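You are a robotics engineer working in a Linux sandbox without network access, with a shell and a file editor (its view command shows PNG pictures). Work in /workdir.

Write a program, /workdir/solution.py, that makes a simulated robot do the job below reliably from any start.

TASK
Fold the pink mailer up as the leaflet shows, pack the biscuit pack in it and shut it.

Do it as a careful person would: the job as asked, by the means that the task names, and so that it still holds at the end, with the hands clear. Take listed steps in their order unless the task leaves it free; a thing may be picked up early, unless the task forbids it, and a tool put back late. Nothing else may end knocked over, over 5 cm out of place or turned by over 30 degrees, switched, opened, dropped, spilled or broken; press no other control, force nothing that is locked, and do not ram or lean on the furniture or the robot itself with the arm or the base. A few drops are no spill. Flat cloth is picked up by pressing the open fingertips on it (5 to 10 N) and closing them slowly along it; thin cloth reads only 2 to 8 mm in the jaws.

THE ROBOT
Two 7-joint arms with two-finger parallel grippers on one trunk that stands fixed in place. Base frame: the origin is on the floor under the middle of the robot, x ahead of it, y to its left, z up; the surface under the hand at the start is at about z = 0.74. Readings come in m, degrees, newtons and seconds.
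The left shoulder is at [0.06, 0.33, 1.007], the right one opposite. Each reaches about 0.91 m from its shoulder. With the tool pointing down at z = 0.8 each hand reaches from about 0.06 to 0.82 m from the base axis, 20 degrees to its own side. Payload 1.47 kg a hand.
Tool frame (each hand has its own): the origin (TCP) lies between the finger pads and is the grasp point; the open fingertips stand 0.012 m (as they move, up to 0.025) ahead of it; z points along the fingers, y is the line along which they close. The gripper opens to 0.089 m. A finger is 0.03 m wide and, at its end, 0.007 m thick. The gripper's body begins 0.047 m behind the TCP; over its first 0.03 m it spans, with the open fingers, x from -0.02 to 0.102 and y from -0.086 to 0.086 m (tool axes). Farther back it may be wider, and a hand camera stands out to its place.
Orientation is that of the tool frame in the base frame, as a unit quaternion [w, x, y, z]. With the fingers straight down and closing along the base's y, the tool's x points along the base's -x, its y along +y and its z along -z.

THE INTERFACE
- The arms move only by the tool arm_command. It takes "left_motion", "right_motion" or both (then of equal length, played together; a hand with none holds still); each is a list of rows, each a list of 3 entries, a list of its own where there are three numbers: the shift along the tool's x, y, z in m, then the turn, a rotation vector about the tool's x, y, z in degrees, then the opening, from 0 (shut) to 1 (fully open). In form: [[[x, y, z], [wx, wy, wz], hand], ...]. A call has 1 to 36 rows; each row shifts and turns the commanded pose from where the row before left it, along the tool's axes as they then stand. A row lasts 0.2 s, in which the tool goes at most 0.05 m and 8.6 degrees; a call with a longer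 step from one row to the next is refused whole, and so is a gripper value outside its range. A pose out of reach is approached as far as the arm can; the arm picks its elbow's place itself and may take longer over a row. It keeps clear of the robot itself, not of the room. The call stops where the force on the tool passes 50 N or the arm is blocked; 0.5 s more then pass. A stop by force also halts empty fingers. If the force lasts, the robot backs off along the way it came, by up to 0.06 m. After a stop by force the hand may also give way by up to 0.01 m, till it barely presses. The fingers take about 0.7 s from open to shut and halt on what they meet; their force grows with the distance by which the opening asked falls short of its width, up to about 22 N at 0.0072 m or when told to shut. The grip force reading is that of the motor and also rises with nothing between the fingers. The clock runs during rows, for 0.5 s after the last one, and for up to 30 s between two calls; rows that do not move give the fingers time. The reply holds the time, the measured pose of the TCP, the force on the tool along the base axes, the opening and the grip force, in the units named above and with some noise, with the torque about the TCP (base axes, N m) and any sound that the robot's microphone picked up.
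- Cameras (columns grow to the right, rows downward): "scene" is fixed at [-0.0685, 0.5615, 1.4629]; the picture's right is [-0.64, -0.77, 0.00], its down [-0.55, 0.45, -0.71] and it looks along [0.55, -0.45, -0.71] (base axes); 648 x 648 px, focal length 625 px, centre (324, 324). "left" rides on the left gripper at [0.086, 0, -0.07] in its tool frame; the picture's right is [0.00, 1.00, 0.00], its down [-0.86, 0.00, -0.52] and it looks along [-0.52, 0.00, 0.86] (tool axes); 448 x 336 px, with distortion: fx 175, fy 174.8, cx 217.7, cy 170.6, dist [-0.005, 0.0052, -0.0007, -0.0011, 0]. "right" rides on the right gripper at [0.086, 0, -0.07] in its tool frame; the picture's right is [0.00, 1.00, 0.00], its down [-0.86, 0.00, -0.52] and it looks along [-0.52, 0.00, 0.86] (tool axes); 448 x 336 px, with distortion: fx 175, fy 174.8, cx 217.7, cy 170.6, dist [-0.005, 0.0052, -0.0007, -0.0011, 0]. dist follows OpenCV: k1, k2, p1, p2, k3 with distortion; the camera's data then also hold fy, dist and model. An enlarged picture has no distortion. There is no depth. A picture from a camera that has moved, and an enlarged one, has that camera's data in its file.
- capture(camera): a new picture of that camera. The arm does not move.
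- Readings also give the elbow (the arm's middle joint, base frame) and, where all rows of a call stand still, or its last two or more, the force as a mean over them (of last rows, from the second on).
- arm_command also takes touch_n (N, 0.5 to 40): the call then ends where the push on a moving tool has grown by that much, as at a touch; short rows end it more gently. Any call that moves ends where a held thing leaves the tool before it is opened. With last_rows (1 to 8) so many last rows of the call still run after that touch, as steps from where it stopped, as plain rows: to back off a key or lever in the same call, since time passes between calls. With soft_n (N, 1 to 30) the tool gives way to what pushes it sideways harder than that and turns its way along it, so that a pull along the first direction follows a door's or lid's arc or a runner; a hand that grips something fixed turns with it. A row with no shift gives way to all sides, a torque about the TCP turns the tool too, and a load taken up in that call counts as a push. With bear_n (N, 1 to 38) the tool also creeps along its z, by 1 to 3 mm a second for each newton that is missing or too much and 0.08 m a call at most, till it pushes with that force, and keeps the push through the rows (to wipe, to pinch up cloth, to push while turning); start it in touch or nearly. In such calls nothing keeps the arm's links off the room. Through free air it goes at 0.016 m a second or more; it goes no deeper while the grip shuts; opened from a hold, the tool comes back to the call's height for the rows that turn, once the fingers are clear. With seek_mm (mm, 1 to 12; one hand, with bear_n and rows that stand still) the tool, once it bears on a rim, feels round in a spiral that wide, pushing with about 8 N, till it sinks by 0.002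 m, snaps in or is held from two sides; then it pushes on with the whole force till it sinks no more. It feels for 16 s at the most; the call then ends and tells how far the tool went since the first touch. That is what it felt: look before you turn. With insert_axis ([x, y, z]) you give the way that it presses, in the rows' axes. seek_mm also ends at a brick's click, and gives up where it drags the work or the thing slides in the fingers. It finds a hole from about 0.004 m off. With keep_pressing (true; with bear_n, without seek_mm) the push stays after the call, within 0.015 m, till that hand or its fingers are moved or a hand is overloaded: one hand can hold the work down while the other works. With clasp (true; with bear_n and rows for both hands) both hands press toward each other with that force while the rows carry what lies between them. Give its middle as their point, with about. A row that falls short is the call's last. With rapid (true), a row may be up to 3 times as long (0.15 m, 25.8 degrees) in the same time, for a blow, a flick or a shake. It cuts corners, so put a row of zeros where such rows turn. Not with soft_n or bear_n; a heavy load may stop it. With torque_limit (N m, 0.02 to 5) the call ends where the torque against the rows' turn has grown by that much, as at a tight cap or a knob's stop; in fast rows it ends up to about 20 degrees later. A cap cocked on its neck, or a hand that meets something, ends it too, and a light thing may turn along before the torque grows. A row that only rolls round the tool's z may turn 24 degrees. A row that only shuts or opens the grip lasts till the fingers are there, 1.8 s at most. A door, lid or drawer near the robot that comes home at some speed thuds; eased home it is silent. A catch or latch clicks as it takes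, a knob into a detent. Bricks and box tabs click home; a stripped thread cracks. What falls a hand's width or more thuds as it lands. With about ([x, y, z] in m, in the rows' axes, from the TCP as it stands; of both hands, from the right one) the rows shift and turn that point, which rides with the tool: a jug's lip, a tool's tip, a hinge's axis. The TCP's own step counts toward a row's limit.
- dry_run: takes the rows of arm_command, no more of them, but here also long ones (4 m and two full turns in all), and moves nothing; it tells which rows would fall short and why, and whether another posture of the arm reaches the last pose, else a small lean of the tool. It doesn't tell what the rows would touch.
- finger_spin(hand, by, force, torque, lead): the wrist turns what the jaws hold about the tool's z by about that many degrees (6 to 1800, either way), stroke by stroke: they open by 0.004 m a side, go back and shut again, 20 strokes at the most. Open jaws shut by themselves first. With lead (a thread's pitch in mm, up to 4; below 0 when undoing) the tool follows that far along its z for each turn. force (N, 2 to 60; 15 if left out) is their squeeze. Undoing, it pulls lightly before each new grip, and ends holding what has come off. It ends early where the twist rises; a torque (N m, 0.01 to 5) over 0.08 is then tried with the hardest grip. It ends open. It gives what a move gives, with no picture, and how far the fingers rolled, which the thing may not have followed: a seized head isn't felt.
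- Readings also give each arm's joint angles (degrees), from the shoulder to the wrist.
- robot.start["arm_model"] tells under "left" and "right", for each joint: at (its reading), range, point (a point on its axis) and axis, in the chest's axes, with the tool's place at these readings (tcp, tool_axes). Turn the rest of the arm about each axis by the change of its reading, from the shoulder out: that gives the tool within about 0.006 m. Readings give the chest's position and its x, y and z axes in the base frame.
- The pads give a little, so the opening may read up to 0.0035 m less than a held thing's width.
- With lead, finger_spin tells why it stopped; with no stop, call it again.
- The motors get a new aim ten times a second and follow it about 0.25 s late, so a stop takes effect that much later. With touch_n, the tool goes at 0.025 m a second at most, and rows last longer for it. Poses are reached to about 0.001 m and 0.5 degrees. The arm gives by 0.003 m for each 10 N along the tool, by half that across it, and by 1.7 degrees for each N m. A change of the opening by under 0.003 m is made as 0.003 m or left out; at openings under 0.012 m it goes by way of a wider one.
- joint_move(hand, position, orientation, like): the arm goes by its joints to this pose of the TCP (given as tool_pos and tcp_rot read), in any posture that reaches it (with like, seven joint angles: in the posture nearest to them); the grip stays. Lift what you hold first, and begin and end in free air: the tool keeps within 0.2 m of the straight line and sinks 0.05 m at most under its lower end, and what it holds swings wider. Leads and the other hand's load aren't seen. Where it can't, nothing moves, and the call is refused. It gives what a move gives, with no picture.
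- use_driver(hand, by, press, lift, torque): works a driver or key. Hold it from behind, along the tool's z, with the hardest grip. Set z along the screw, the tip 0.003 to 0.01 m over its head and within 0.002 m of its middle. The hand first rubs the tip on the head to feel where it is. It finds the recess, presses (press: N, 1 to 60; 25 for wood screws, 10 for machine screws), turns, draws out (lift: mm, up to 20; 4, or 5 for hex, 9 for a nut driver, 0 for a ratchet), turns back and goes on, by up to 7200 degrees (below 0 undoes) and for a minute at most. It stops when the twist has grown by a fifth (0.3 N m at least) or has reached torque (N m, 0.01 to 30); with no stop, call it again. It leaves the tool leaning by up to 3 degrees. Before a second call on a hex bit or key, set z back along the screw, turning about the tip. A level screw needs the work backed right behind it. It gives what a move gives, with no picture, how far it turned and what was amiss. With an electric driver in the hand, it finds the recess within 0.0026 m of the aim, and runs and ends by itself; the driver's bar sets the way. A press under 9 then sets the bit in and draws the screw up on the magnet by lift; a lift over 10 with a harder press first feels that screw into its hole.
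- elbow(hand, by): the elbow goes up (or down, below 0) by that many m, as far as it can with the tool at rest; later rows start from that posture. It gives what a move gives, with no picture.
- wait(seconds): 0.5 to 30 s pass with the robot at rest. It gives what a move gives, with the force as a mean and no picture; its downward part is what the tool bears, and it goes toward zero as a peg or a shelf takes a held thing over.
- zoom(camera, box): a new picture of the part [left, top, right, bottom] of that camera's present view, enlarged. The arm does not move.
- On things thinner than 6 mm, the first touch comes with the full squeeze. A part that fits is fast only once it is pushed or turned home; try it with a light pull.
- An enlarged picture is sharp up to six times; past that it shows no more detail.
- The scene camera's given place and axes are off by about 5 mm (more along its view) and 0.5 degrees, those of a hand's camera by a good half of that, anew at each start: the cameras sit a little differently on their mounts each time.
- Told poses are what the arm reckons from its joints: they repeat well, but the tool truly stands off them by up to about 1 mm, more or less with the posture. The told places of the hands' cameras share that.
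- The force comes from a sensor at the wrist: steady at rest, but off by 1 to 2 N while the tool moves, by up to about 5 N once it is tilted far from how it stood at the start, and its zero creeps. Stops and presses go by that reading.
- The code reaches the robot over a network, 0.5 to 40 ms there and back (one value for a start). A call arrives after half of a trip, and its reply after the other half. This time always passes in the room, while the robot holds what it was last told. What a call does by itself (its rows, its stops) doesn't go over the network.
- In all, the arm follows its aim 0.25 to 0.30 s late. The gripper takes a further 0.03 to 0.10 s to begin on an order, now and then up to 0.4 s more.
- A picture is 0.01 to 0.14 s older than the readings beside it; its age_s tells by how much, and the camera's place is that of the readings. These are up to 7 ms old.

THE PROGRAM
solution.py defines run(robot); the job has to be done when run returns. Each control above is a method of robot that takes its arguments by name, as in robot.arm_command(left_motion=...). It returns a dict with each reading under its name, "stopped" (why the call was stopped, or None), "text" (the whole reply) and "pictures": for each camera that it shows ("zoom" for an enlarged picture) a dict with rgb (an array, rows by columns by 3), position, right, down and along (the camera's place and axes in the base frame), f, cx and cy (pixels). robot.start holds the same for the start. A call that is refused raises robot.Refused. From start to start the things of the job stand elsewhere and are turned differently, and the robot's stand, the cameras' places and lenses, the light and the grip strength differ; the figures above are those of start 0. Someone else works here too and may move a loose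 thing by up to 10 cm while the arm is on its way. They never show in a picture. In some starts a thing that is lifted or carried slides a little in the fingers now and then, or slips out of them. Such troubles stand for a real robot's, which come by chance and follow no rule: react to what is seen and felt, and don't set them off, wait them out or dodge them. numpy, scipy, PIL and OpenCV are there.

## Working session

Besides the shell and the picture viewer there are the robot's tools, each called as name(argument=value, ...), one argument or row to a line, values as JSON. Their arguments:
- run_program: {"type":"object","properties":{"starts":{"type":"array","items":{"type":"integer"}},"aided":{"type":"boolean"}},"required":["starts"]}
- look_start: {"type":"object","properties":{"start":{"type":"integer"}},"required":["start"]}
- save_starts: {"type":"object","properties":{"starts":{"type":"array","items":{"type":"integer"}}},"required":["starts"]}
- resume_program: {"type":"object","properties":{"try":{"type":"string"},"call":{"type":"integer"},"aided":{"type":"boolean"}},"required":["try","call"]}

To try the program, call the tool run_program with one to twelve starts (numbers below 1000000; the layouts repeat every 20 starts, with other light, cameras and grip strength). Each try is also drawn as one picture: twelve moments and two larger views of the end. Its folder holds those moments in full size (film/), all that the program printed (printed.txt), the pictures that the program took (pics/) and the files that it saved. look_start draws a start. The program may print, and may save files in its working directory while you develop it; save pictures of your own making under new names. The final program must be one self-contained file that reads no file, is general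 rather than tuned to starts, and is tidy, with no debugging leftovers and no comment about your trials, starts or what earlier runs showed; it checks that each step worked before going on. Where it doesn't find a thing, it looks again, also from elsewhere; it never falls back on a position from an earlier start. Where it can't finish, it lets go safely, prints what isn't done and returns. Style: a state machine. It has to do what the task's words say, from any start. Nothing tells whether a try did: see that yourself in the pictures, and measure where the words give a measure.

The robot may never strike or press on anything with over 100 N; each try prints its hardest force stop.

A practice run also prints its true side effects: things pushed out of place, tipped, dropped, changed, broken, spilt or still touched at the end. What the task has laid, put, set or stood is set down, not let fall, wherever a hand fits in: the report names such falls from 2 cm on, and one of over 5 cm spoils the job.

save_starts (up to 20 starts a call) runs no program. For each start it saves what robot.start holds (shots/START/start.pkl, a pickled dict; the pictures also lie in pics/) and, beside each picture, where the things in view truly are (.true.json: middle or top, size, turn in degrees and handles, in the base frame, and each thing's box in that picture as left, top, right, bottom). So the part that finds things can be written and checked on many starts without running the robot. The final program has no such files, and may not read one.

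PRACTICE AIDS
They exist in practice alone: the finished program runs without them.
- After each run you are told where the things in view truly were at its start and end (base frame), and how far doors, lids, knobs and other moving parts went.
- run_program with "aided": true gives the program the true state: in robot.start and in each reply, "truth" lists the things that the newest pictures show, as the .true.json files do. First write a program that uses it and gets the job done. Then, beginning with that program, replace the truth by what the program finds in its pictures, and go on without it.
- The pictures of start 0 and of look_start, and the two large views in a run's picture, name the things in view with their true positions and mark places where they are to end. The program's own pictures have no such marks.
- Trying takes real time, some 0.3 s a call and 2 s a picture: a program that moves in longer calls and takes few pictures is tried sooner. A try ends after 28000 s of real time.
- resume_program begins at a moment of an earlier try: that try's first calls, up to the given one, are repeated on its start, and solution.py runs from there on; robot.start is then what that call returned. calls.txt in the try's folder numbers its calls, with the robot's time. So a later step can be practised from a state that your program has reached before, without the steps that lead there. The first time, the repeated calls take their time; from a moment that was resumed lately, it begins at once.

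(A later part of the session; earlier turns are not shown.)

```bash
cd /workdir && ls && cat B && wc -l src/*
```

```text
B
L
__pycache__
card.py
clr.py
e.py
geo.py
lib.py
lib0.py
model.pkl
mont.py
pics
poses.pkl
runs
shots
solution.py
src
start0
steps.py
t.py
v
#!/bin/bash
# dev build; extra python lines as arguments
cd /workdir; cat src/p1.py src/p2.py src/p3.py src/p4.py src/dev.py > solution.py; for a in "$@"; do echo "$a" >> solution.py; done; python -m py_compile solution.py
   91 src/dev.py
  156 src/p1.py
   10 src/p2.py
  139 src/p3.py
  534 src/p4.py
  930 total
```

```bash
cd /workdir && cat src/p1.py src/p2.py src/p3.py
```

```text
"""Fold the pink mailer as its leaflet shows, put the biscuit pack in and shut the lid.

Lengths are millimetres, angles degrees, forces newtons. The mailer's own frame has its origin on
the table under the middle of the base, with u toward the lid, v to the left and z up. Level
directions are given as bearings in that frame: 0 toward the lid, 90 to the left.
"""
import re
from collections import Counter, namedtuple

import cv2
import numpy as np
from scipy.optimize import least_squares
from scipy.spatial.transform import Rotation

X, Y, Z = np.eye(3)
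SIDE = {'left': 1, 'right': -1}
OTHER = {'left': 'right', 'right': 'left'}
TABLE = 740.0
CARD = 3.0
SPAN = 88.8


class Setback(Exception):
    """A step did not go as planned."""


# ---------------------------------------------------------------- geometry

def cos_sin(angle):
    return np.cos(np.radians(angle)), np.sin(np.radians(angle))


def bearing(angle):
    return np.array([*cos_sin(angle), 0.0])


def turn(axis, angle):
    return cv2.Rodrigues(np.asarray(axis, float) * np.radians(angle))[0]


def turn_between(start, end):
    """Rotation vector, in the axes of start, that leads from one orientation to another."""
    return np.degrees(Rotation.from_matrix(start.T @ end).as_rotvec())


def tool_axes(camera, lean=0, toward=0):
    """Fingers down, the hand's camera on one bearing and the wrist leaning toward another."""
    return turn(bearing(toward + 90), lean) @ turn(Z, camera) @ np.diag([1.0, -1.0, -1.0])


def finger_reach(opening):
    """How far the fingertips stand ahead of the TCP; they swing on 55 mm links."""
    return np.sqrt(55 ** 2 - (SPAN / 2 * opening - 9.5) ** 2) - 30.45


Step = namedtuple('Step', 'point axes opening rows', defaults=(None, None, None, 1))
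STILL = Step(rows=2)


# ---------------------------------------------------------------- the mailer

Panel = namedtuple('Panel', 'parent hinge axis outline')


def cut_blank():
    """The panels of the flat blank, each after the one that it is hinged to."""
    def mirror(points, u, v):
        return [(u * a, v * b) for a, b in points]

    def both(half, u, v):
        return half + mirror(half[::-1], u, v)

    notch = [(-105.2 + 11 * s, 11 * c) for c, s in map(cos_sin, (0, 30, 60, 80))]
    corner = [(231 + 22 * s, 55 + 22 * c) for c, s in map(cos_sin, (0, 22, 45, 68, 90))]
    ear = [(55.5, 90), (55.5, 133), (59.5, 137.4), (87, 137.4), (101.3, 112.6), (102.7, 90)]
    wing = [(108, 82), (109.2, 89), (112.5, 96.3), (118, 103), (127.3, 111), (150.5, 125.2),
            (184.2, 125.2), (199.6, 82)]
    outer = both([(53.7, 93.2), (53.7, 146.4)], -1, 1)
    top = both([(49.7, 146.4), (49.7, 153.1)], -1, 1)
    inner = both([(49.5, 153.1), (46.5, 202.5), (37, 202.5), (37, 205.8), (17, 205.8), (17, 202.5)], -1, 1)
    panels = {
        'base': Panel(None, None, None, both([(-52.5, 93.2), (52.5, 93.2)], 1, -1)),
        'front': Panel('base', (-52.5, 0), Y, both([(-52.5, 90), (-105.2, 90)] + notch, 1, -1)),
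        'back': Panel('base', (52.5, 0), -Y, both([(52.5, 90), (105.6, 90)], 1, -1)),
        'lid': Panel('back', (105.6, 0), -Y, both([(105.6, 82), (207.2, 82)], 1, -1)),
        'tuck': Panel('lid', (207.2, 0), -Y, both([(207.2, 77)] + corner, 1, -1))}
    for side, s in SIDE.items():
        for name, parent, v, outline in (
                ('front ear', 'front', 90, mirror(ear, -1, 1)), ('back ear', 'back', 90, ear),
                ('wing', 'lid', 82, wing), ('outer', 'base', 93.2, outer),
                ('top', f'{side} outer', 146.4, top), ('inner', f'{side} top', 153.1, inner)):
            panels[f'{side} {name}'] = Panel(parent, (0, s * v), s * X, mirror(outline, 1, s))
    return panels


PANELS = cut_blank()


def fold(angles):
    """Rotation and shift of every panel for these crease angles; the others lie flat."""
    places = {'base': (np.eye(3), np.zeros(3))}
    for name, panel in PANELS.items():
        if panel.parent:
            axes, shift = places[panel.parent]
            bend = turn(panel.axis, angles.get(name, 0))
            hinge = np.array([*panel.hinge, CARD / 2])
            places[name] = axes @ bend, shift + axes @ (hinge - bend @ hinge)
    return places


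def folded(panel, point, angles):
    """Where a point of the flat blank gets to, and the normal of its panel's outer face."""
    axes, shift = fold(angles)[panel]
    return axes @ point + shift, -axes[:, 2]


def side_angles(side, outer, top, inner):
    return {f'{side} outer': outer, f'{side} top': top, f'{side} inner': inner}


class Mailer:
    """Where the mailer lies and how far each crease is folded."""

    def __init__(self, x, y, heading):
        self.angles = {name: 0.0 for name in PANELS if name != 'base'}
        self.put(x, y, heading)

    def put(self, x, y, heading):
        self.origin, self.heading, self.axes = np.array([x, y, TABLE]), heading, turn(Z, heading)

    def to_base(self, points):
        return self.origin + np.asarray(points, float) @ self.axes.T

    def from_base(self, points):
        return (points - self.origin) @ self.axes

    def aim(self, camera, lean=0, toward=0):
        return self.axes @ tool_axes(camera, lean, toward)

    def tip(self, point, axes, opening=0, finger=None, out=0, rows=1):
        """The step that brings the middle between the fingertips to a point.

        With finger, it is the tip of the finger on that bearing, out millimetres behind its pad.
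        """
        side = 0 if finger is None else np.sign(axes[:, 1] @ self.axes @ bearing(finger))
        offset = [0, side * (SPAN / 2 * opening + out), finger_reach(opening)]
        return Step(self.to_base(point) - axes @ offset, axes, opening, rows)

    def touch(self, panel, u, v, axes, angles):
        """The step in which the shut fingers meet a panel's outer face, folded to these angles."""
        point, normal = folded(panel, (u, v, 0), angles)
        x, y, z = -axes.T @ self.axes @ normal
        bulk = max(14.5 * abs(x) + 6.5 * abs(y), 8 * abs(x) + 13.5 * abs(y) - 10 * z)
        return self.tip(point + normal * bulk, axes)


# ---------------------------------------------------------------- the eyes

class Eyes:
    def __init__(self, robot):
        self.robot = robot

    def view(self, hand, mailer=None):
        return self.robot.zoom(camera=hand, box=[0, 0, 448, 336])['pictures']['zoom']


# ---------------------------------------------------------------- the arms

class Arms:
    """Moves the hands through steps that are given in the base frame."""

    def __init__(self, robot):
        self.robot = robot
        self.reading = robot.start
        self.model = robot.start['arm_model']
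        self.chest = np.array(robot.start['chest position']) * 1000
        self.chest_axes = np.array(robot.start['chest axes']).T
        self.goal = {}
        self.heard = ''
        for hand in SIDE:
            self.settle(hand, min(1.0, self.width(hand) / SPAN))

    def point(self, hand):
        return np.array(self.reading[f'{hand}_tool_pos']) * 1000

    def force(self, hand):
        return np.array(self.reading[f'{hand}_contact_force'])

    def width(self, hand):
        return self.reading[f'{hand}_width'] * 1000

    def shoulder(self, hand):
        return self.chest + self.chest_axes @ self.model[hand]['point'][0] * 1000

    def settle(self, hand, opening):
        """Take the measured pose as the commanded one, as the robot does after a stop."""
        w, *xyz = self.reading[f'{hand}_tcp_rot']
        self.goal[hand] = Step(self.point(hand), Rotation.from_quat([*xyz, w]).as_matrix(), opening)

    def shifted(self, hand, shift, rows=1):
        return Step(self.goal[hand].point + shift, rows=rows)

    def wait(self, seconds):
        self.reading = self.robot.wait(seconds=seconds)

    def track(self, hand, steps, speed, spin):
        """One pose for each row of 0.2 s along the steps."""
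        poses, last = [], self.goal[hand]
        for step in steps:
            step = Step(*(old if new is None else new for old, new in zip(last, step)))
            shift, twist = step.point - last.point, turn_between(last.axes, step.axes)
            seconds = max(np.linalg.norm(shift) / speed, np.linalg.norm(twist) / spin)
            count = max(step.rows, int(np.ceil(seconds / 0.2 - 1e-6)))
            poses += [Step(last.point + shift * part, last.axes @ turn(twist, part),
                           last.opening + (step.opening - last.opening) * part)
                      for part in np.arange(1, count + 1) / count]
            last = step
        return poses

    def move(self, hand, *steps, speed=200, spin=40):
        self.move_both({hand: steps}, speed, spin)

    def move_both(self, paths, speed=200, spin=40):
        """Play the paths together; a stop by force or a pose out of reach is a setback."""
        tracks = {hand: self.track(hand, steps, speed, spin) for hand, steps in paths.items()}
        self.heard = ''
        for _ in range(12):
            count = min(36, max(map(len, tracks.values())))
            if not count:
                return
            played = {hand: (poses + [(poses or [self.goal[hand]])[-1]] * count)[:count]
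                      for hand, poses in tracks.items()}
            stop = self.play(played)
            if stop:
                row = re.search(r'row (\d+)', stop)
                done = min(count, int(row[1])) - 1 if row else count - 1
                for hand, poses in played.items():
                    self.settle(hand, poses[done].opening)
                if 'left the tool' not in stop:
                    raise Setback(stop)
                tracks = {hand: self.track(hand, [poses[done]._replace(rows=2)], speed, spin)
                          + tracks[hand][done + 1:] for hand, poses in played.items()}
            else:
                tracks = {hand: poses[count:] for hand, poses in tracks.items()}
                self.check_reached(played)
        raise Setback('the move was stopped again and again')

    def play(self, tracks):
        motions = {}
        for hand, poses in tracks.items():
            rows = motions[f'{hand}_motion'] = []
            for pose in poses:
                last, self.goal[hand] = self.goal[hand], pose
                rows.append([(last.axes.T @ (pose.point - last.point) / 1000).tolist(),
                             turn_between(last.axes, pose.axes).tolist(), float(np.clip(pose.opening, 0, 1))])
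        self.reading = self.robot.arm_command(**motions)
        self.heard += ' '.join(re.findall(r'^heard.*', self.reading['text'], re.M))
        return self.reading['stopped']

    def check_reached(self, hands):
        worst = 0
        for hand in hands:
            miss = np.linalg.norm(self.point(hand) - self.goal[hand].point) - 1.2 * np.linalg.norm(self.force(hand))
            worst = max(worst, miss)
            if miss > 2:
                self.settle(hand, self.goal[hand].opening)
        if worst > 8:
            raise Setback('a hand fell short of its place')

    def forward(self, hand, joints):
        model, axes, shift = self.model[hand], np.eye(3), np.zeros(3)
        for point, axis, at, joint in zip(model['point'], model['axis'], model['at'], joints):
            bend = turn(axis, joint - at)
            axes, shift = axes @ bend, shift + axes @ (point - bend @ point)
        return (self.chest + self.chest_axes @ (axes @ model['tcp'] + shift) * 1000,
                self.chest_axes @ axes @ np.transpose(model['tool_axes']))

    def posture(self, hand, step):
        """Joint angles for a pose with the elbow up, the forearm unrolled and the limits far off."""
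        low, high = np.transpose(self.model[hand]['range'])
        x, y, _ = step.point - self.shoulder(hand)
        swivel = self.model[hand]['axis'][0][2] * np.degrees(np.arctan2(y, x))

        def misfit(joints):
            point, axes = self.forward(hand, joints)
            return np.r_[point - step.point, 5 * turn_between(axes, step.axes), 0.02 * joints[2], 0.005 * joints[4],
                         0.03 * np.maximum(0, np.maximum(low + 20 - joints, joints - high + 20))]

        fits = [least_squares(misfit, [swivel, 20, 0, 120, 0, pitch, roll], bounds=(low, high), max_nfev=30)
                for pitch in (50, -45) for roll in (-120, 0, 120)]
        return min(fits, key=lambda fit: fit.cost).x

    def swing(self, hand, step):
        """Go through free air by the joints, into the best posture for the step."""
        *xyz, w = Rotation.from_matrix(step.axes).as_quat().tolist()
        self.reading = self.robot.joint_move(hand=hand, position=(step.point / 1000).tolist(),
                                             orientation=[w, *xyz], like=self.posture(hand, step).tolist())
        self.goal[hand] = Step(step.point, step.axes, self.goal[hand].opening)
        if self.reading['stopped']:
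            self.settle(hand, self.goal[hand].opening)
            raise Setback(self.reading['stopped'])
        if step.opening != self.goal[hand].opening:
            self.move(hand, Step(opening=step.opening))
```

```bash
cd /workdir && cat src/p4.py
```

```text
# ---------------------------------------------------------------- the job

WORK_PLACE = (410, 200, -25)
GIVE = np.array([0.9, 0.9, 0.45])
PACK_WIDTH = 50
TRIES = 5


class Job:
    """The state machine. A state does one step, checks it and returns the state to go on with."""

    def __init__(self, robot):
        self.robot = robot
        self.arms = Arms(robot)
        self.eyes = Eyes(robot)
        self.mailer = None
        self.holding = {}
        self.tries = Counter()

    def run(self, state=('survey',)):
        lost = False
        while state:
            self.tries[state] += 1
            if self.tries[state] > TRIES:
                print('Not done: gave up at the step "%s"; the steps after it are left too.'
                      % ' '.join(state).replace('_', ' '))
                break
            try:
                if lost and self.mailer:
                    self.find_again()
                lost = False
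                state = getattr(self, state[0])(*state[1:])
            except (Setback, self.robot.Refused) as trouble:
                print('Setback in "%s": %s' % (' '.join(state).replace('_', ' '), trouble))
                self.back_off()
                lost = True
        else:
            print('The mailer is folded, packed and shut.')
        self.back_off()

    # ---- places, holds and looks

    def park(self, hand):
        point, camera = {'left': ((400, 470, 1000), 140), 'right': ((400, -150, 1020), 130)}[hand]
        self.arms.swing(hand, Step(np.array(point, float), tool_axes(camera), 0))

    def back_off(self):
        """Open, draw both hands back along their fingers and take them well clear."""
        arms = self.arms
        for hand in sorted(SIDE, key=lambda hand: hand in self.holding):
            try:
                if hand in self.holding:
                    self.let_go(hand)
                point, axes, opening, _ = arms.goal[hand]
                if point[2] < TABLE + 230:
                    if 1.5 < arms.width(hand) and opening < 0.05:
                        arms.move(hand, Step(opening=min(1, (arms.width(hand) + 15) / SPAN), rows=3))
                    point = point - axes[:, 2] * 60
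                    arms.move(hand, Step(point), Step(np.r_[point[:2], max(point[2], TABLE + 240)]), speed=120)
                self.park(hand)
            except (Setback, self.robot.Refused) as trouble:
                print(f'The {hand} hand could not get clear: {trouble}')

    def let_go(self, hand):
        if hand in self.holding:
            _, way_out = self.holding.pop(hand)
            self.arms.move(hand, *way_out, speed=80)

    def press_down(self, hand, u, v, axes, force):
        """Pin the flat card to the table with the shut fingers, without shoving it sideways."""
        m, arms = self.mailer, self.arms
        if self.holding.get(hand, [None])[0] == (u, v):
            return
        above = m.tip((u, v, 50), axes)
        if hand in self.holding:
            self.let_go(hand)
        else:
            arms.swing(hand, m.tip((u, v, 130), axes))
        clear = m.tip((u, v, CARD + 2 + 14 * abs(axes[2, 0]) + 5 * abs(axes[2, 1])), axes)
        arms.move(hand, above, clear, STILL)
        self.holding[hand] = (u, v), [Step(clear.point + Z, rows=3), above]
        zero = arms.force(hand)
        outward = (clear.point - arms.shoulder(hand)) * [1, 1, 0]
        give = 0.27 * outward / np.linalg.norm(outward) + 0.5 * Z
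        arms.move(hand, arms.shifted(hand, -2 * Z), arms.shifted(hand, -2 * Z - give * force, rows=3), STILL)
        for _ in range(5):
            lack = force * Z - (arms.force(hand) - zero)
            if abs(lack[2]) < 0.12 * force and np.hypot(*lack[:2]) < 1.5:
                return
            change = -give * lack[2] - 0.5 * lack * [1, 1, 0]
            arms.move(hand, arms.shifted(hand, np.clip(change, -6, 6), rows=2), STILL)
        raise Setback('the card is not pinned down')

    def pinch(self, hand, name, point, axes, opening, width):
        """Take a standing wall between the fingers."""
        m, arms = self.mailer, self.arms
        if self.holding.get(hand, [None])[0] == name:
            return
        self.let_go(hand)
        grip = m.tip(point, axes, opening)
        above = grip._replace(point=grip.point - axes[:, 2] * 105)
        arms.swing(hand, above)
        arms.move(hand, grip, m.tip(point, axes, rows=4), STILL)
        self.holding[hand] = name, self.way_out(hand, opening)
        if abs(arms.width(hand) - width) > 0.6 * width:
            raise Setback(f'the {name} is not between the fingers')

    def way_out(self, hand, opening):
        point, axes, *_ = self.arms.goal[hand]
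        return [Step(point, axes, opening, 3), Step(point - axes[:, 2] * 50), Step(point - axes[:, 2] * 110)]

    def hold_front(self, hand):
        m = self.mailer
        if hand == 'left':
            self.let_go_of_front('right')
            self.pinch(hand, 'front wall', (-52.5, 50, 24), m.aim(90, 20, 90), 0.45, CARD)
            self.clear_away('right')
        else:
            self.pinch(hand, 'front wall', (-52.5, -72, 20), m.aim(90, 8, -90), 0.45, CARD)

    def let_go_of_front(self, hand):
        if self.holding.get(hand, [None])[0] == 'front wall':
            self.clear_away(hand)

    def clear_away(self, hand):
        if hand in self.holding:
            self.let_go(hand)
            self.arms.swing(hand, self.lookout(hand))

    def lookout(self, hand):
        m = self.mailer
        return m.tip((10, 160 * SIDE[hand], 215), m.aim(160 if hand == 'left' else 180))

    def look(self, hands, *creases):
        self.eyes.measure(self.mailer, hands, creases)
        return self.mailer.angles

    def inspect(self, hand, *creases):
        """Look at the mailer from above the hand's own side of it."""
        step = self.lookout(hand)
        if np.linalg.norm(self.arms.goal[hand].point - step.point) > 10:
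            self.arms.swing(hand, step)
        return self.look([hand], *creases)

    def find_again(self):
        pass

    # ---- lifting an edge that lies flat

    def engage(self, edge, axes, force):
        """Set the front finger's pad on the table and against the blank's front edge."""
        m, arms = self.mailer, self.arms

        def at(depth, height, rows=1):
            return m.tip((edge[0] + depth, edge[1], height), axes, 0.5, 180, rows=rows)

        arms.move('right', at(-8, 40), at(-8, 2.5), STILL)
        zero = arms.force('right')
        for height in np.arange(0.5, -4, -1):
            arms.move('right', at(-8, height), STILL)
            felt = (arms.force('right') - zero)[2]
            if felt > 0.6:
                break
        height += 0.4 * felt - 0.2
        depth = 0.8 * force
        arms.move('right', at(0, height), at(depth, height, 3), STILL)
        for _ in range(4):
            felt = -(arms.force('right') - zero) @ m.axes[:, 0]
            if felt > 0.88 * force:
                return depth, height
            depth += min(3, 0.8 * (force - felt))
            arms.move('right', at(depth, height), STILL)
        raise Setback('the finger finds no hold on the front edge')

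    def lift_edge(self, hinge, v, push, pull, top, speed):
        """Swing the front edge up about a crease by friction alone, and ease it down again."""
        m, arms = self.mailer, self.arms
        axes, length = m.aim(90, 5, 180), hinge + 105.2
        arms.swing('right', m.tip((-113, v, 120), axes, 0.5, 180))
        self.look(SIDE, 'front', 'back')
        depth, height = self.engage((-105.2, v), axes, push + (hinge > 0))

        def at(angle, share=1.0, pull=pull):
            c, s = cos_sin(angle)
            along, across = np.array([-c, 0, s]), np.array([s, 0, c])
            load = pull * min(1, angle / 14) * across - push * along
            give = [share * depth / push, 0, GIVE[2]]
            return m.tip(np.array([hinge, v, height]) + length * along + load * give, axes, 0.5, 180)

        arms.move('right', *map(at, np.arange(3, top + 1, 3)), STILL, speed=speed)
        arms.move('right', *(at(angle, 0.8, min(pull, 2)) for angle in range(top - 9, 19, -7)), speed=2 * speed)
        off = arms.goal['right'].point - 25 * m.axes[:, 0]
        arms.move('right', Step(off), m.tip((-113, v, 120), axes, 0.5, 180))

    # ---- states

    def survey(self):
        """Find the flat blank, and from several views of it how the cameras really sit."""
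        arms = self.arms
        self.mailer = m = self.eyes.find_blank()
        views = []
        self.park('left')
        for hand, s in (('right', -1), ('left', 1)):
            for point, aim in (((90, 50 * s, 215), (140 - 10 * s, 0, 0)), ((40, 30 * s, 210), (10, 10, 190 - 50 * s))):
                arms.swing(hand, m.tip(point, m.aim(*aim)))
                views.append(self.eyes.view(hand, m))
            if hand == 'right':
                self.park(hand)
        self.eyes.calibrate(m, views)
        return ('crease_back',)

    def crease_back(self):
        """Turn the front of the blank up like a page, so that the lid end will stand off the table."""
        m = self.mailer
        self.press_down('left', 72, -60, m.aim(90, 32, 0), 25)
        self.lift_edge(52.5, -60, 7 + self.tries[('crease_back',)], 1.6, 54, 60)
        self.press_down('left', 18, -60, m.aim(90, 28, 0), 28)
        return ('crease_front',) if self.look(SIDE, 'back')['back'] > 12 else ('crease_back',)

    def crease_front(self):
        """Lift the front wall far enough for a finger to get under it."""
        m = self.mailer
        self.press_down('left', 18, -60, m.aim(90, 28, 0), 28)
        self.lift_edge(-52.5, -60, 12 + self.tries[('crease_front',)], 4.7, 45, 30)
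        self.press_down('left', 24, 62, m.aim(90, 28, 0), 28)
        return ('fold_front',) if self.look(SIDE, 'front', 'back')['front'] > 10 else ('crease_front',)

    def fold_front(self):
        """Fold the front wall well past upright and keep it there, so that it springs back to upright."""
        m, arms, v = self.mailer, self.arms, -60
        self.press_down('left', 24, 62, m.aim(90, 28, 0), 28)
        axes = m.aim(90, 5, 180)

        def at(angle):
            point, normal = folded('front', (-105.2 + 13 * (angle >= 85), v, 0), {'front': angle})
            point = point - 13 * Z * (angle < 85) - 4 * GIVE * normal
            return m.tip(np.maximum(point, [-np.inf, -np.inf, 2]), axes, 0.5, 180)

        arms.swing('right', m.tip((-113, v, 120), axes, 0.5, 180))
        arms.move('right', m.tip((-115, v, 60), axes, 0.5, 180), m.tip((-115, v, 3), axes, 0.5, 180))
        arms.move('right', *map(at, (15, 22, 30, 40, 50, 60, 75, 90, 105, 120, 135, 145, 155)), STILL, speed=60)
        arms.wait(8)
        arms.move('right', *map(at, (140, 120, 100, 80, 60)), speed=60)
        arms.move('right', m.tip((-80, v, 90), axes, 0.5, 180), m.tip((-100, v, 150), axes, 0.5, 180))
        m.angles.update({'front': 86, 'left front ear': -10, 'right front ear': -10})
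        return ('fold_back',) if self.look(SIDE, 'front', 'back')['front'] > 78 else ('fold_front',)

    def fold_back(self):
        """Get under the raised lid end, push it over and fold the back wall well past upright."""
        m, arms, v = self.mailer, self.arms, -35
        self.press_down('right', -8, -124, m.aim(90, 45, -90), 28)
        self.let_go('left')

        def under_edge(angle, depth, lean):
            edge, _ = folded('back', (253, v, 0), {'back': angle})
            c, s = cos_sin(lean)
            return m.tip(edge + 13.5 * np.array([c, 0, -s]) - depth * np.array([s, 0, c]), m.aim(90, lean, 0))

        def on_face(angle, radius, lean):
            return m.touch('back', 52.5 + radius, v, m.aim(90, lean, 0), {'back': angle})

        start = under_edge(12, 28, 8)
        behind = start.point + 8 * m.axes[:, 0]
        arms.move('left', m.tip((40, 80, 150), m.aim(90, 15, 0)), start._replace(point=behind + 140 * Z),
                  Step(behind), start)
        arms.move('left', *(under_edge(*row) for row in (
            (22, 26, 10), (32, 24, 14), (42, 21, 18), (52, 18, 20), (62, 15, 20))), *(on_face(*row) for row in (
                (72, 186, 22), (84, 184, 30), (96, 175, 38), (106, 130, 40), (114, 80, 40), (122, 42, 38),
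                (134, 42, 32))), speed=120)
        arms.move('left', on_face(146, 42, 30), on_face(154, 42, 30), on_face(162, 42, 30), STILL, speed=30)
        arms.wait(8)
        arms.move('left', *(on_face(angle, 42, lean) for angle, lean in (
            (145, 30), (130, 34), (115, 38), (100, 42), (85, 45))), m.tip((110, v, 50), m.aim(90, 45, 0)), speed=60)
        arms.move('left', m.tip((150, v, 90), m.aim(90, 25, 0)), m.tip((150, 190, 200), m.aim(90, 10, 90)))
        arms.swing('left', m.tip((30, 190, 215), m.aim(130)))
        m.angles.update({'back': 86, 'left back ear': -15, 'right back ear': -15})
        return ('carry',) if self.look(['left'], 'front', 'back', 'lid')['back'] > 78 else ('fold_back',)

    def carry(self):
        """Slide the mailer by its front wall to where both hands reach all round it."""
        m, arms = self.mailer, self.arms
        self.park('left')
        self.hold_front('right')
        x, y, heading = WORK_PLACE
        m.put(np.clip(x, m.origin[0] - 30, m.origin[0] + 100), y, heading)
        arms.move('right', m.tip((-52.5, -72, 20), m.aim(90, 8, -90)), STILL, speed=100, spin=15)
        self.holding['right'] = 'front wall', self.way_out('right', 0.45)
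        m.angles['front'] = 90
        self.inspect('left', 'back', 'lid')
        arrived = np.hypot(m.origin[1] - y, 3 * (m.heading - heading)) < 20
        if not arrived:
            self.let_go('right')
        return ('fold_ear', 'left', 'back') if arrived else ('carry',)

    def fold_ear(self, hand, wall):
        """Sweep an ear nearly flat against its wall, from where it springs back to square."""
        m, arms, s = self.mailer, self.arms, SIDE[hand]
        self.hold_front(OTHER[hand])
        ear = f'{hand} {wall} ear'
        angles = dict(self.inspect(hand, wall, 'lid', ear))
        if wall == 'back':
            axes, u, top = m.aim(180, 48, 112 * s), 66.5, 167
        else:
            axes, u, top = m.aim(180, 30 * (s > 0), 90 * s), -65.5, 163

        def at(angle):
            return m.touch(ear, u, s * (126 + 0.16 * max(0, 30 - angle)), axes, {**angles, ear: angle})

        start = at(-28)
        aside = start.point + m.axes @ [0, 45 * s * (wall == 'back'), 30]
        arms.swing(hand, start._replace(point=aside + m.axes @ [0, 20 * s, 80]))
        arms.move(hand, Step(aside), start)
        arms.move(hand, *map(at, (0, 25, 50, 75, 100, 120, 140, top)), STILL, speed=80)
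        arms.wait(3 * self.tries['fold_ear', hand, wall])
        arms.move(hand, *map(at, (140, 110, 80, 60)), Step(at(60).point + m.axes @ [0, 40 * s, 70]), speed=100)
        m.angles[ear] = 92
        if self.inspect(hand, wall, 'lid', ear)[ear] < 84:
            return 'fold_ear', hand, wall
        if wall == 'back':
            return 'fold_ear', hand, 'front'
        return ('fold_ear', 'right', 'back') if hand == 'left' else ('square_back',)

    def square_back(self):
        """Bring the back wall upright, so that its ears lie low enough for the sides to roll over them."""
        m, arms = self.mailer, self.arms
        self.hold_front('left')
        if self.inspect('right', 'back', 'lid')['back'] < 85:
            axes = m.aim(180)
            arms.move('right', *(m.tip(point, axes) for point in ((40, -130, 235), (140, -55, 235), (140, -55, 172))))
            arms.move('right', m.tip((56 - 6 * self.tries[('square_back',)], -55, 172), axes), STILL,
                      m.tip((100, -55, 172), axes), speed=80)
            arms.move('right', m.tip((100, -55, 235), axes), self.lookout('right'))
            if self.look(['right'], 'back', 'lid')['back'] < 82:
                return ('square_back',)
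        return 'raise_side', 'right'

    def hold_for_side(self, hand):
        if hand == 'right':
            self.hold_front('left')
        else:
            self.pinch('right', 'right wall', (-27, -89.8, 24), self.mailer.aim(180), 0.4, 9.5)
            self.clear_away('left')

    def raise_side(self, hand):
        """Take a side up by its edge with the outer finger's pad; it curls as it rises."""
        m, arms, s, holder = self.mailer, self.arms, SIDE[hand], OTHER[hand]
        self.hold_for_side(hand)
        self.inspect(hand, 'back', 'lid')
        axes, held = m.aim(180, 7, 90 * s), arms.goal[holder]

        def at_edge(depth, height=1.5, rows=1):
            return m.tip((-27, s * (205.8 - depth), height), axes, 1, 90 * s, rows=rows)

        def at(outer, top, inner, below, opening):
            over = outer + top + inner > 83
            point, _ = folded(f'{hand} inner', (-27, s * (205.8 - below * over), 0), side_angles(hand, outer, top, inner))
            return m.tip(point - Z * below * (not over) - s * depth * Y, axes, opening, 90 * s)

        arms.move(hand, at_edge(-12, 80))
        arms.move_both({hand: [at_edge(-8), STILL], holder: [Step(held.point + 7 * Z)]})
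        zero = arms.force(hand)
        for depth in np.arange(-1, 8, 1.5):
            arms.move(hand, at_edge(depth, rows=2), STILL)
            felt = s * (arms.force(hand) - zero) @ m.axes[:, 1]
            if felt > 1.5:
                break
        depth += 0.55 * (4 - felt)
        path = [at(*row) for row in (
            (1, 3, 3, 4, 1), (3, 7, 7, 4, 1), (6, 12, 11, 4, 1), (12, 17, 14, 4, 1), (20, 21, 14, 5, 1),
            (30, 23, 14, 7, 0.8), (40, 24, 14, 10, 0.6), (52, 25, 14, 13, 0.4), (65, 26, 14, 14, 0.3),
            (78, 30, 14, 13, 0.3), (91, 38, 14, 12, 0.3), (91, 48, 14, 10, 0.3))]
        arms.move_both({hand: [at_edge(depth), path[0]._replace(rows=3), STILL], holder: [held._replace(rows=4)]})
        arms.move(hand, *path[1:], STILL, speed=60)
        arms.move(hand, *path[10:6:-1], m.tip((-27, 175 * s, 85), axes, 0.3, 90 * s),
                  m.tip((-27, 175 * s, 125), axes, 0.3, 90 * s), speed=100)
        m.angles.update(side_angles(hand, 48, 22, 4))
        standing = self.inspect(hand, *side_angles(hand, 0, 0, 0))[f'{hand} outer'] > 35
        return 'roll_side' if standing else 'raise_side', hand

    def roll_side(self, hand):
        """Roll a side over the ears with the inner finger, then pinch it and push its tabs home."""
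        m, arms, s = self.mailer, self.arms, SIDE[hand]
        self.hold_for_side(hand)
        axes = m.aim(180)

        def at(outer, top, inner, radius):
            point, normal = folded(f'{hand} inner', (-27, s * (153.1 + radius), 0), side_angles(hand, outer, top, inner))
            level = s * normal[1]
            point = point + normal * (max(3.25 * abs(level), 10.25 * level - 12 * normal[2]) - 1.5)
            gap = 62 if top + inner <= 95 else max(0, 91.45 - s * point[1])
            return m.tip(point, axes, gap / SPAN, -90 * s, 3.25)

        def on_wall(height, opening=0, rows=4):
            return m.tip((-27, 89.8 * s, height), axes, opening, rows=rows)

        arms.move(hand, *(m.tip((-27, 178 * s, height), axes, 0.7, -90 * s, 3.25) for height in (150, 68)))
        arms.move(hand, *(at(*row) for row in (
            (62, 28, 5, 24), (78, 30, 5, 24), (92, 35, 10, 26), (92, 55, 15, 30), (92, 75, 15, 35), (92, 90, 15, 39),
            (91, 90, 35, 41), (91, 90, 50, 42))), speed=60)
        arms.move(hand, *(at(*row)._replace(rows=3) for row in ((91, 90, 62, 42), (91, 90, 72, 38), (91, 90, 81, 35))),
                  STILL, on_wall(21), STILL, speed=60)
        clicked = False
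        for height in range(14, -3, -4):
            arms.move(hand, on_wall(height), STILL)
            if clicked:
                break
            clicked = 'click' in arms.heard
        arms.move(hand, on_wall(18, rows=2), on_wall(18, 0.3, 3), on_wall(90, 0.3), m.tip((-27, 130 * s, 150), axes))
        m.angles.update(side_angles(hand, 90, 84, 96), back=89)
        angles = self.inspect(hand, 'lid', *side_angles(hand, 0, 0, 0))
        if not clicked:
            return 'roll_side', hand
        return ('raise_side', 'left') if hand == 'right' else ('fold_wing', 'left')

    def fold_wing(self, hand):
        """Sweep a wing round with the front finger and squeeze it to the lid, which the rear finger backs."""
        m, arms, s = self.mailer, self.arms, SIDE[hand]
        self.hold_for_side(hand)
        wing, axes = f'{hand} wing', m.aim(-90 * s, 60, 90 * s)

        def at(angle, lid):
            point, normal = folded(wing, (153.6, 116 * s, 0), {'back': 90, 'lid': lid, wing: angle})
            point = point - 15 * m.axes.T @ axes[:, 0] + 3.25 * abs(normal[0]) * normal
            return m.tip(point, axes, (60 if angle < 100 else 51.25 - point[0]) / SPAN, 180, 3.25)

        path = [at(*row) for row in ((-12, 0), (15, 8), (35, 9), (55, 7), (75, 3), (95, 0), (115, 0), (132, 0),
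                                     (148, 0), (165, 0))]
        arms.swing(hand, path[0]._replace(point=path[0].point + m.axes @ [-20, 80 * s, 60]))
        arms.move(hand, Step(path[0].point + m.axes @ [5, 40 * s, 0]), path[0])
        arms.move(hand, *path[1:], STILL, speed=60)
        arms.wait(4 * self.tries['fold_wing', hand])
        arms.move(hand, *path[8:3:-1], Step(path[4].point + m.axes @ [0, 50 * s, 30]), speed=80)
        arms.move(hand, Step(path[4].point + m.axes @ [-20, 80 * s, 70], opening=0))
        m.angles[wing] = 93
        if self.inspect(hand, 'lid', wing)[wing] < 89:
            return 'fold_wing', hand
        return ('fold_wing', 'right') if hand == 'left' else ('fold_tuck',)

    def fold_tuck(self):
        """Pinch the tuck flap and crease it, laying the lid back so that the pack can go in."""
        m, arms = self.mailer, self.arms
        self.hold_front('left')
        angles = self.inspect('right', 'lid', 'tuck')

        def at(lid, tuck, opening=0, radius=17):
            point, _ = folded('tuck', (207.2 + radius, -25, CARD / 2), {'back': 90, 'lid': lid, 'tuck': tuck})
            return m.tip(point, m.aim(90, lid + tuck, 180), opening)

        lid, tuck = angles['lid'], angles['tuck']
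        arms.move('right', at(lid, tuck, 0.4, 85), at(lid, tuck, 0.4), at(lid, tuck)._replace(rows=4))
        arms.move('right', at(-15, max(tuck, 18)), at(-30, max(tuck, 40)), at(-42, 60), at(-47, 78), STILL, speed=60)
        arms.wait(3)
        arms.move('right', at(-35, 58), at(-21, 38), at(-21, 38, 0.4)._replace(rows=3), at(-21, 38, 0.4, 85), speed=80)
        m.angles.update(lid=-21, tuck=38)
        angles = self.inspect('right', 'lid', 'tuck')
        return ('pack',) if angles['lid'] < -13 and angles['tuck'] > 22 else ('fold_tuck',)

    def pack(self):
        """Take the pack across its width and set it down in the box."""
        m, arms = self.mailer, self.arms
        self.let_go('left')
        arms.swing('left', m.tip((-10, 270, 220), m.aim(150)))
        self.park('right')
        centre, along = self.eyes.find_pack()
        camera = (along + 10) % 180 - 10
        axes = tool_axes(camera)

        def over(height, opening, rows=1):
            return Step(np.r_[centre[:2], TABLE + height + finger_reach(0.56)], axes, opening, rows)

        arms.swing('right', over(110, 0.95))
        self.eyes.view('right')
        arms.move('right', over(40, 0.95), over(8, 0.95), over(8, 0, 4), STILL)
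        arms.move('right', over(30, 0), STILL, speed=100)
        self.look(['left'], 'lid', 'tuck')

        def at(u, v, height, opening=0, rows=1):
            return m.tip((u, v, height), m.aim(90), 0.56)._replace(opening=opening, rows=rows)

        arms.move('right', at(-30, -260, 40), at(-30, -190, 85), at(-30, -60, 85), at(-22, 0, 85), STILL, speed=150)
        self.eyes.view('right')
        arms.move('right', at(-8, 0, 70), at(-4, 0, 50), at(-4, 0, 10), STILL, speed=80)
        arms.move('right', at(-4, 0, 10, 0.68, 4), STILL, at(-4, 0, 55, 0.68), at(-30, 0, 90, 0.68),
                  at(-40, -150, 150, 0.68))
        self.inspect('right', 'lid', 'tuck')
        return ('shut',)

    def shut(self):
        """Fold the tuck flap down with a fingertip and swing the lid on it until the flap is in the box."""
        m, arms = self.mailer, self.arms
        axes = m.aim(165)
        arms.swing('left', m.tip((20, 90, 260), axes))
        angles = self.look(SIDE, 'lid', 'tuck')
        lid, tuck = angles['lid'], angles['tuck']

        def at(lid, tuck, back=0, up=0, radius=25):
            angles = {'back': 90, 'lid': lid, 'tuck': tuck}
            if lid + tuck < 90:
                point = folded('tuck', (253, 0, 0), angles)[0] + (45.8 - radius) * X
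            else:
                point = folded('tuck', (207.2 + radius, 0, 0), angles)[0]
            return m.tip(point + [back - 15, 0, up], axes)

        arms.move('left', at(lid, tuck, 0, 35), at(lid, tuck, 0, 5))
        first = [at(lid + (15 - lid) * part, tuck + (72 - tuck) * part, 0, -2) for part in np.linspace(0, 1, 6)]
        arms.move('left', *first, at(24, 84, 1, -2), STILL, speed=50)
        axes_stop = m.aim(0, 35, -30)
        stop = m.touch('back', 82.5, 0, axes_stop, {'back': 90})
        arms.swing('right', stop._replace(point=stop.point + m.axes @ [70, -90, 90]))
        arms.move('right', Step(stop.point + m.axes @ [40, -20, 30]), Step(stop.point + m.axes @ [15, 0, 0]))
        arms.move('right', stop, speed=50)
        arms.move('left', *(at(*row) for row in ((35, 92, 2, -2), (48, 98, 3, -2), (56, 103, 4, -2), (62, 107, 4, -2),
                                                 (68, 106, 4, -1), (75, 104, 3, -1))), STILL, speed=60)
        arms.move('left', arms.shifted('left', m.axes @ [-15, 0, 3]), speed=50)
        arms.move('right', Step(stop.point + m.axes @ [40, -20, 30]), Step(stop.point + m.axes @ [60, -100, 120]))
        arms.move('left', m.tip((-80, 0, 120), axes))
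        m.angles.update(lid=75, tuck=101)
        self.inspect('right', 'lid', 'tuck')
        return ('press_lid',)

    def press_lid(self):
        """Press the lid home and see that it stays down."""
        m, arms = self.mailer, self.arms
        axes = m.aim(165)
        arms.move('left', m.tip((-25, 0, 125), axes))
        arms.move('left', m.tip((-25, 0, 54.5), axes), STILL, speed=50)
        arms.wait(2)
        arms.move('left', m.tip((-25, 0, 90), axes), self.lookout('left'))
        m.angles.update(lid=90, tuck=90)
        return None if self.look(SIDE, 'lid')['lid'] > 86 else ('press_lid',)


def run(robot):
    Job(robot).run()
```

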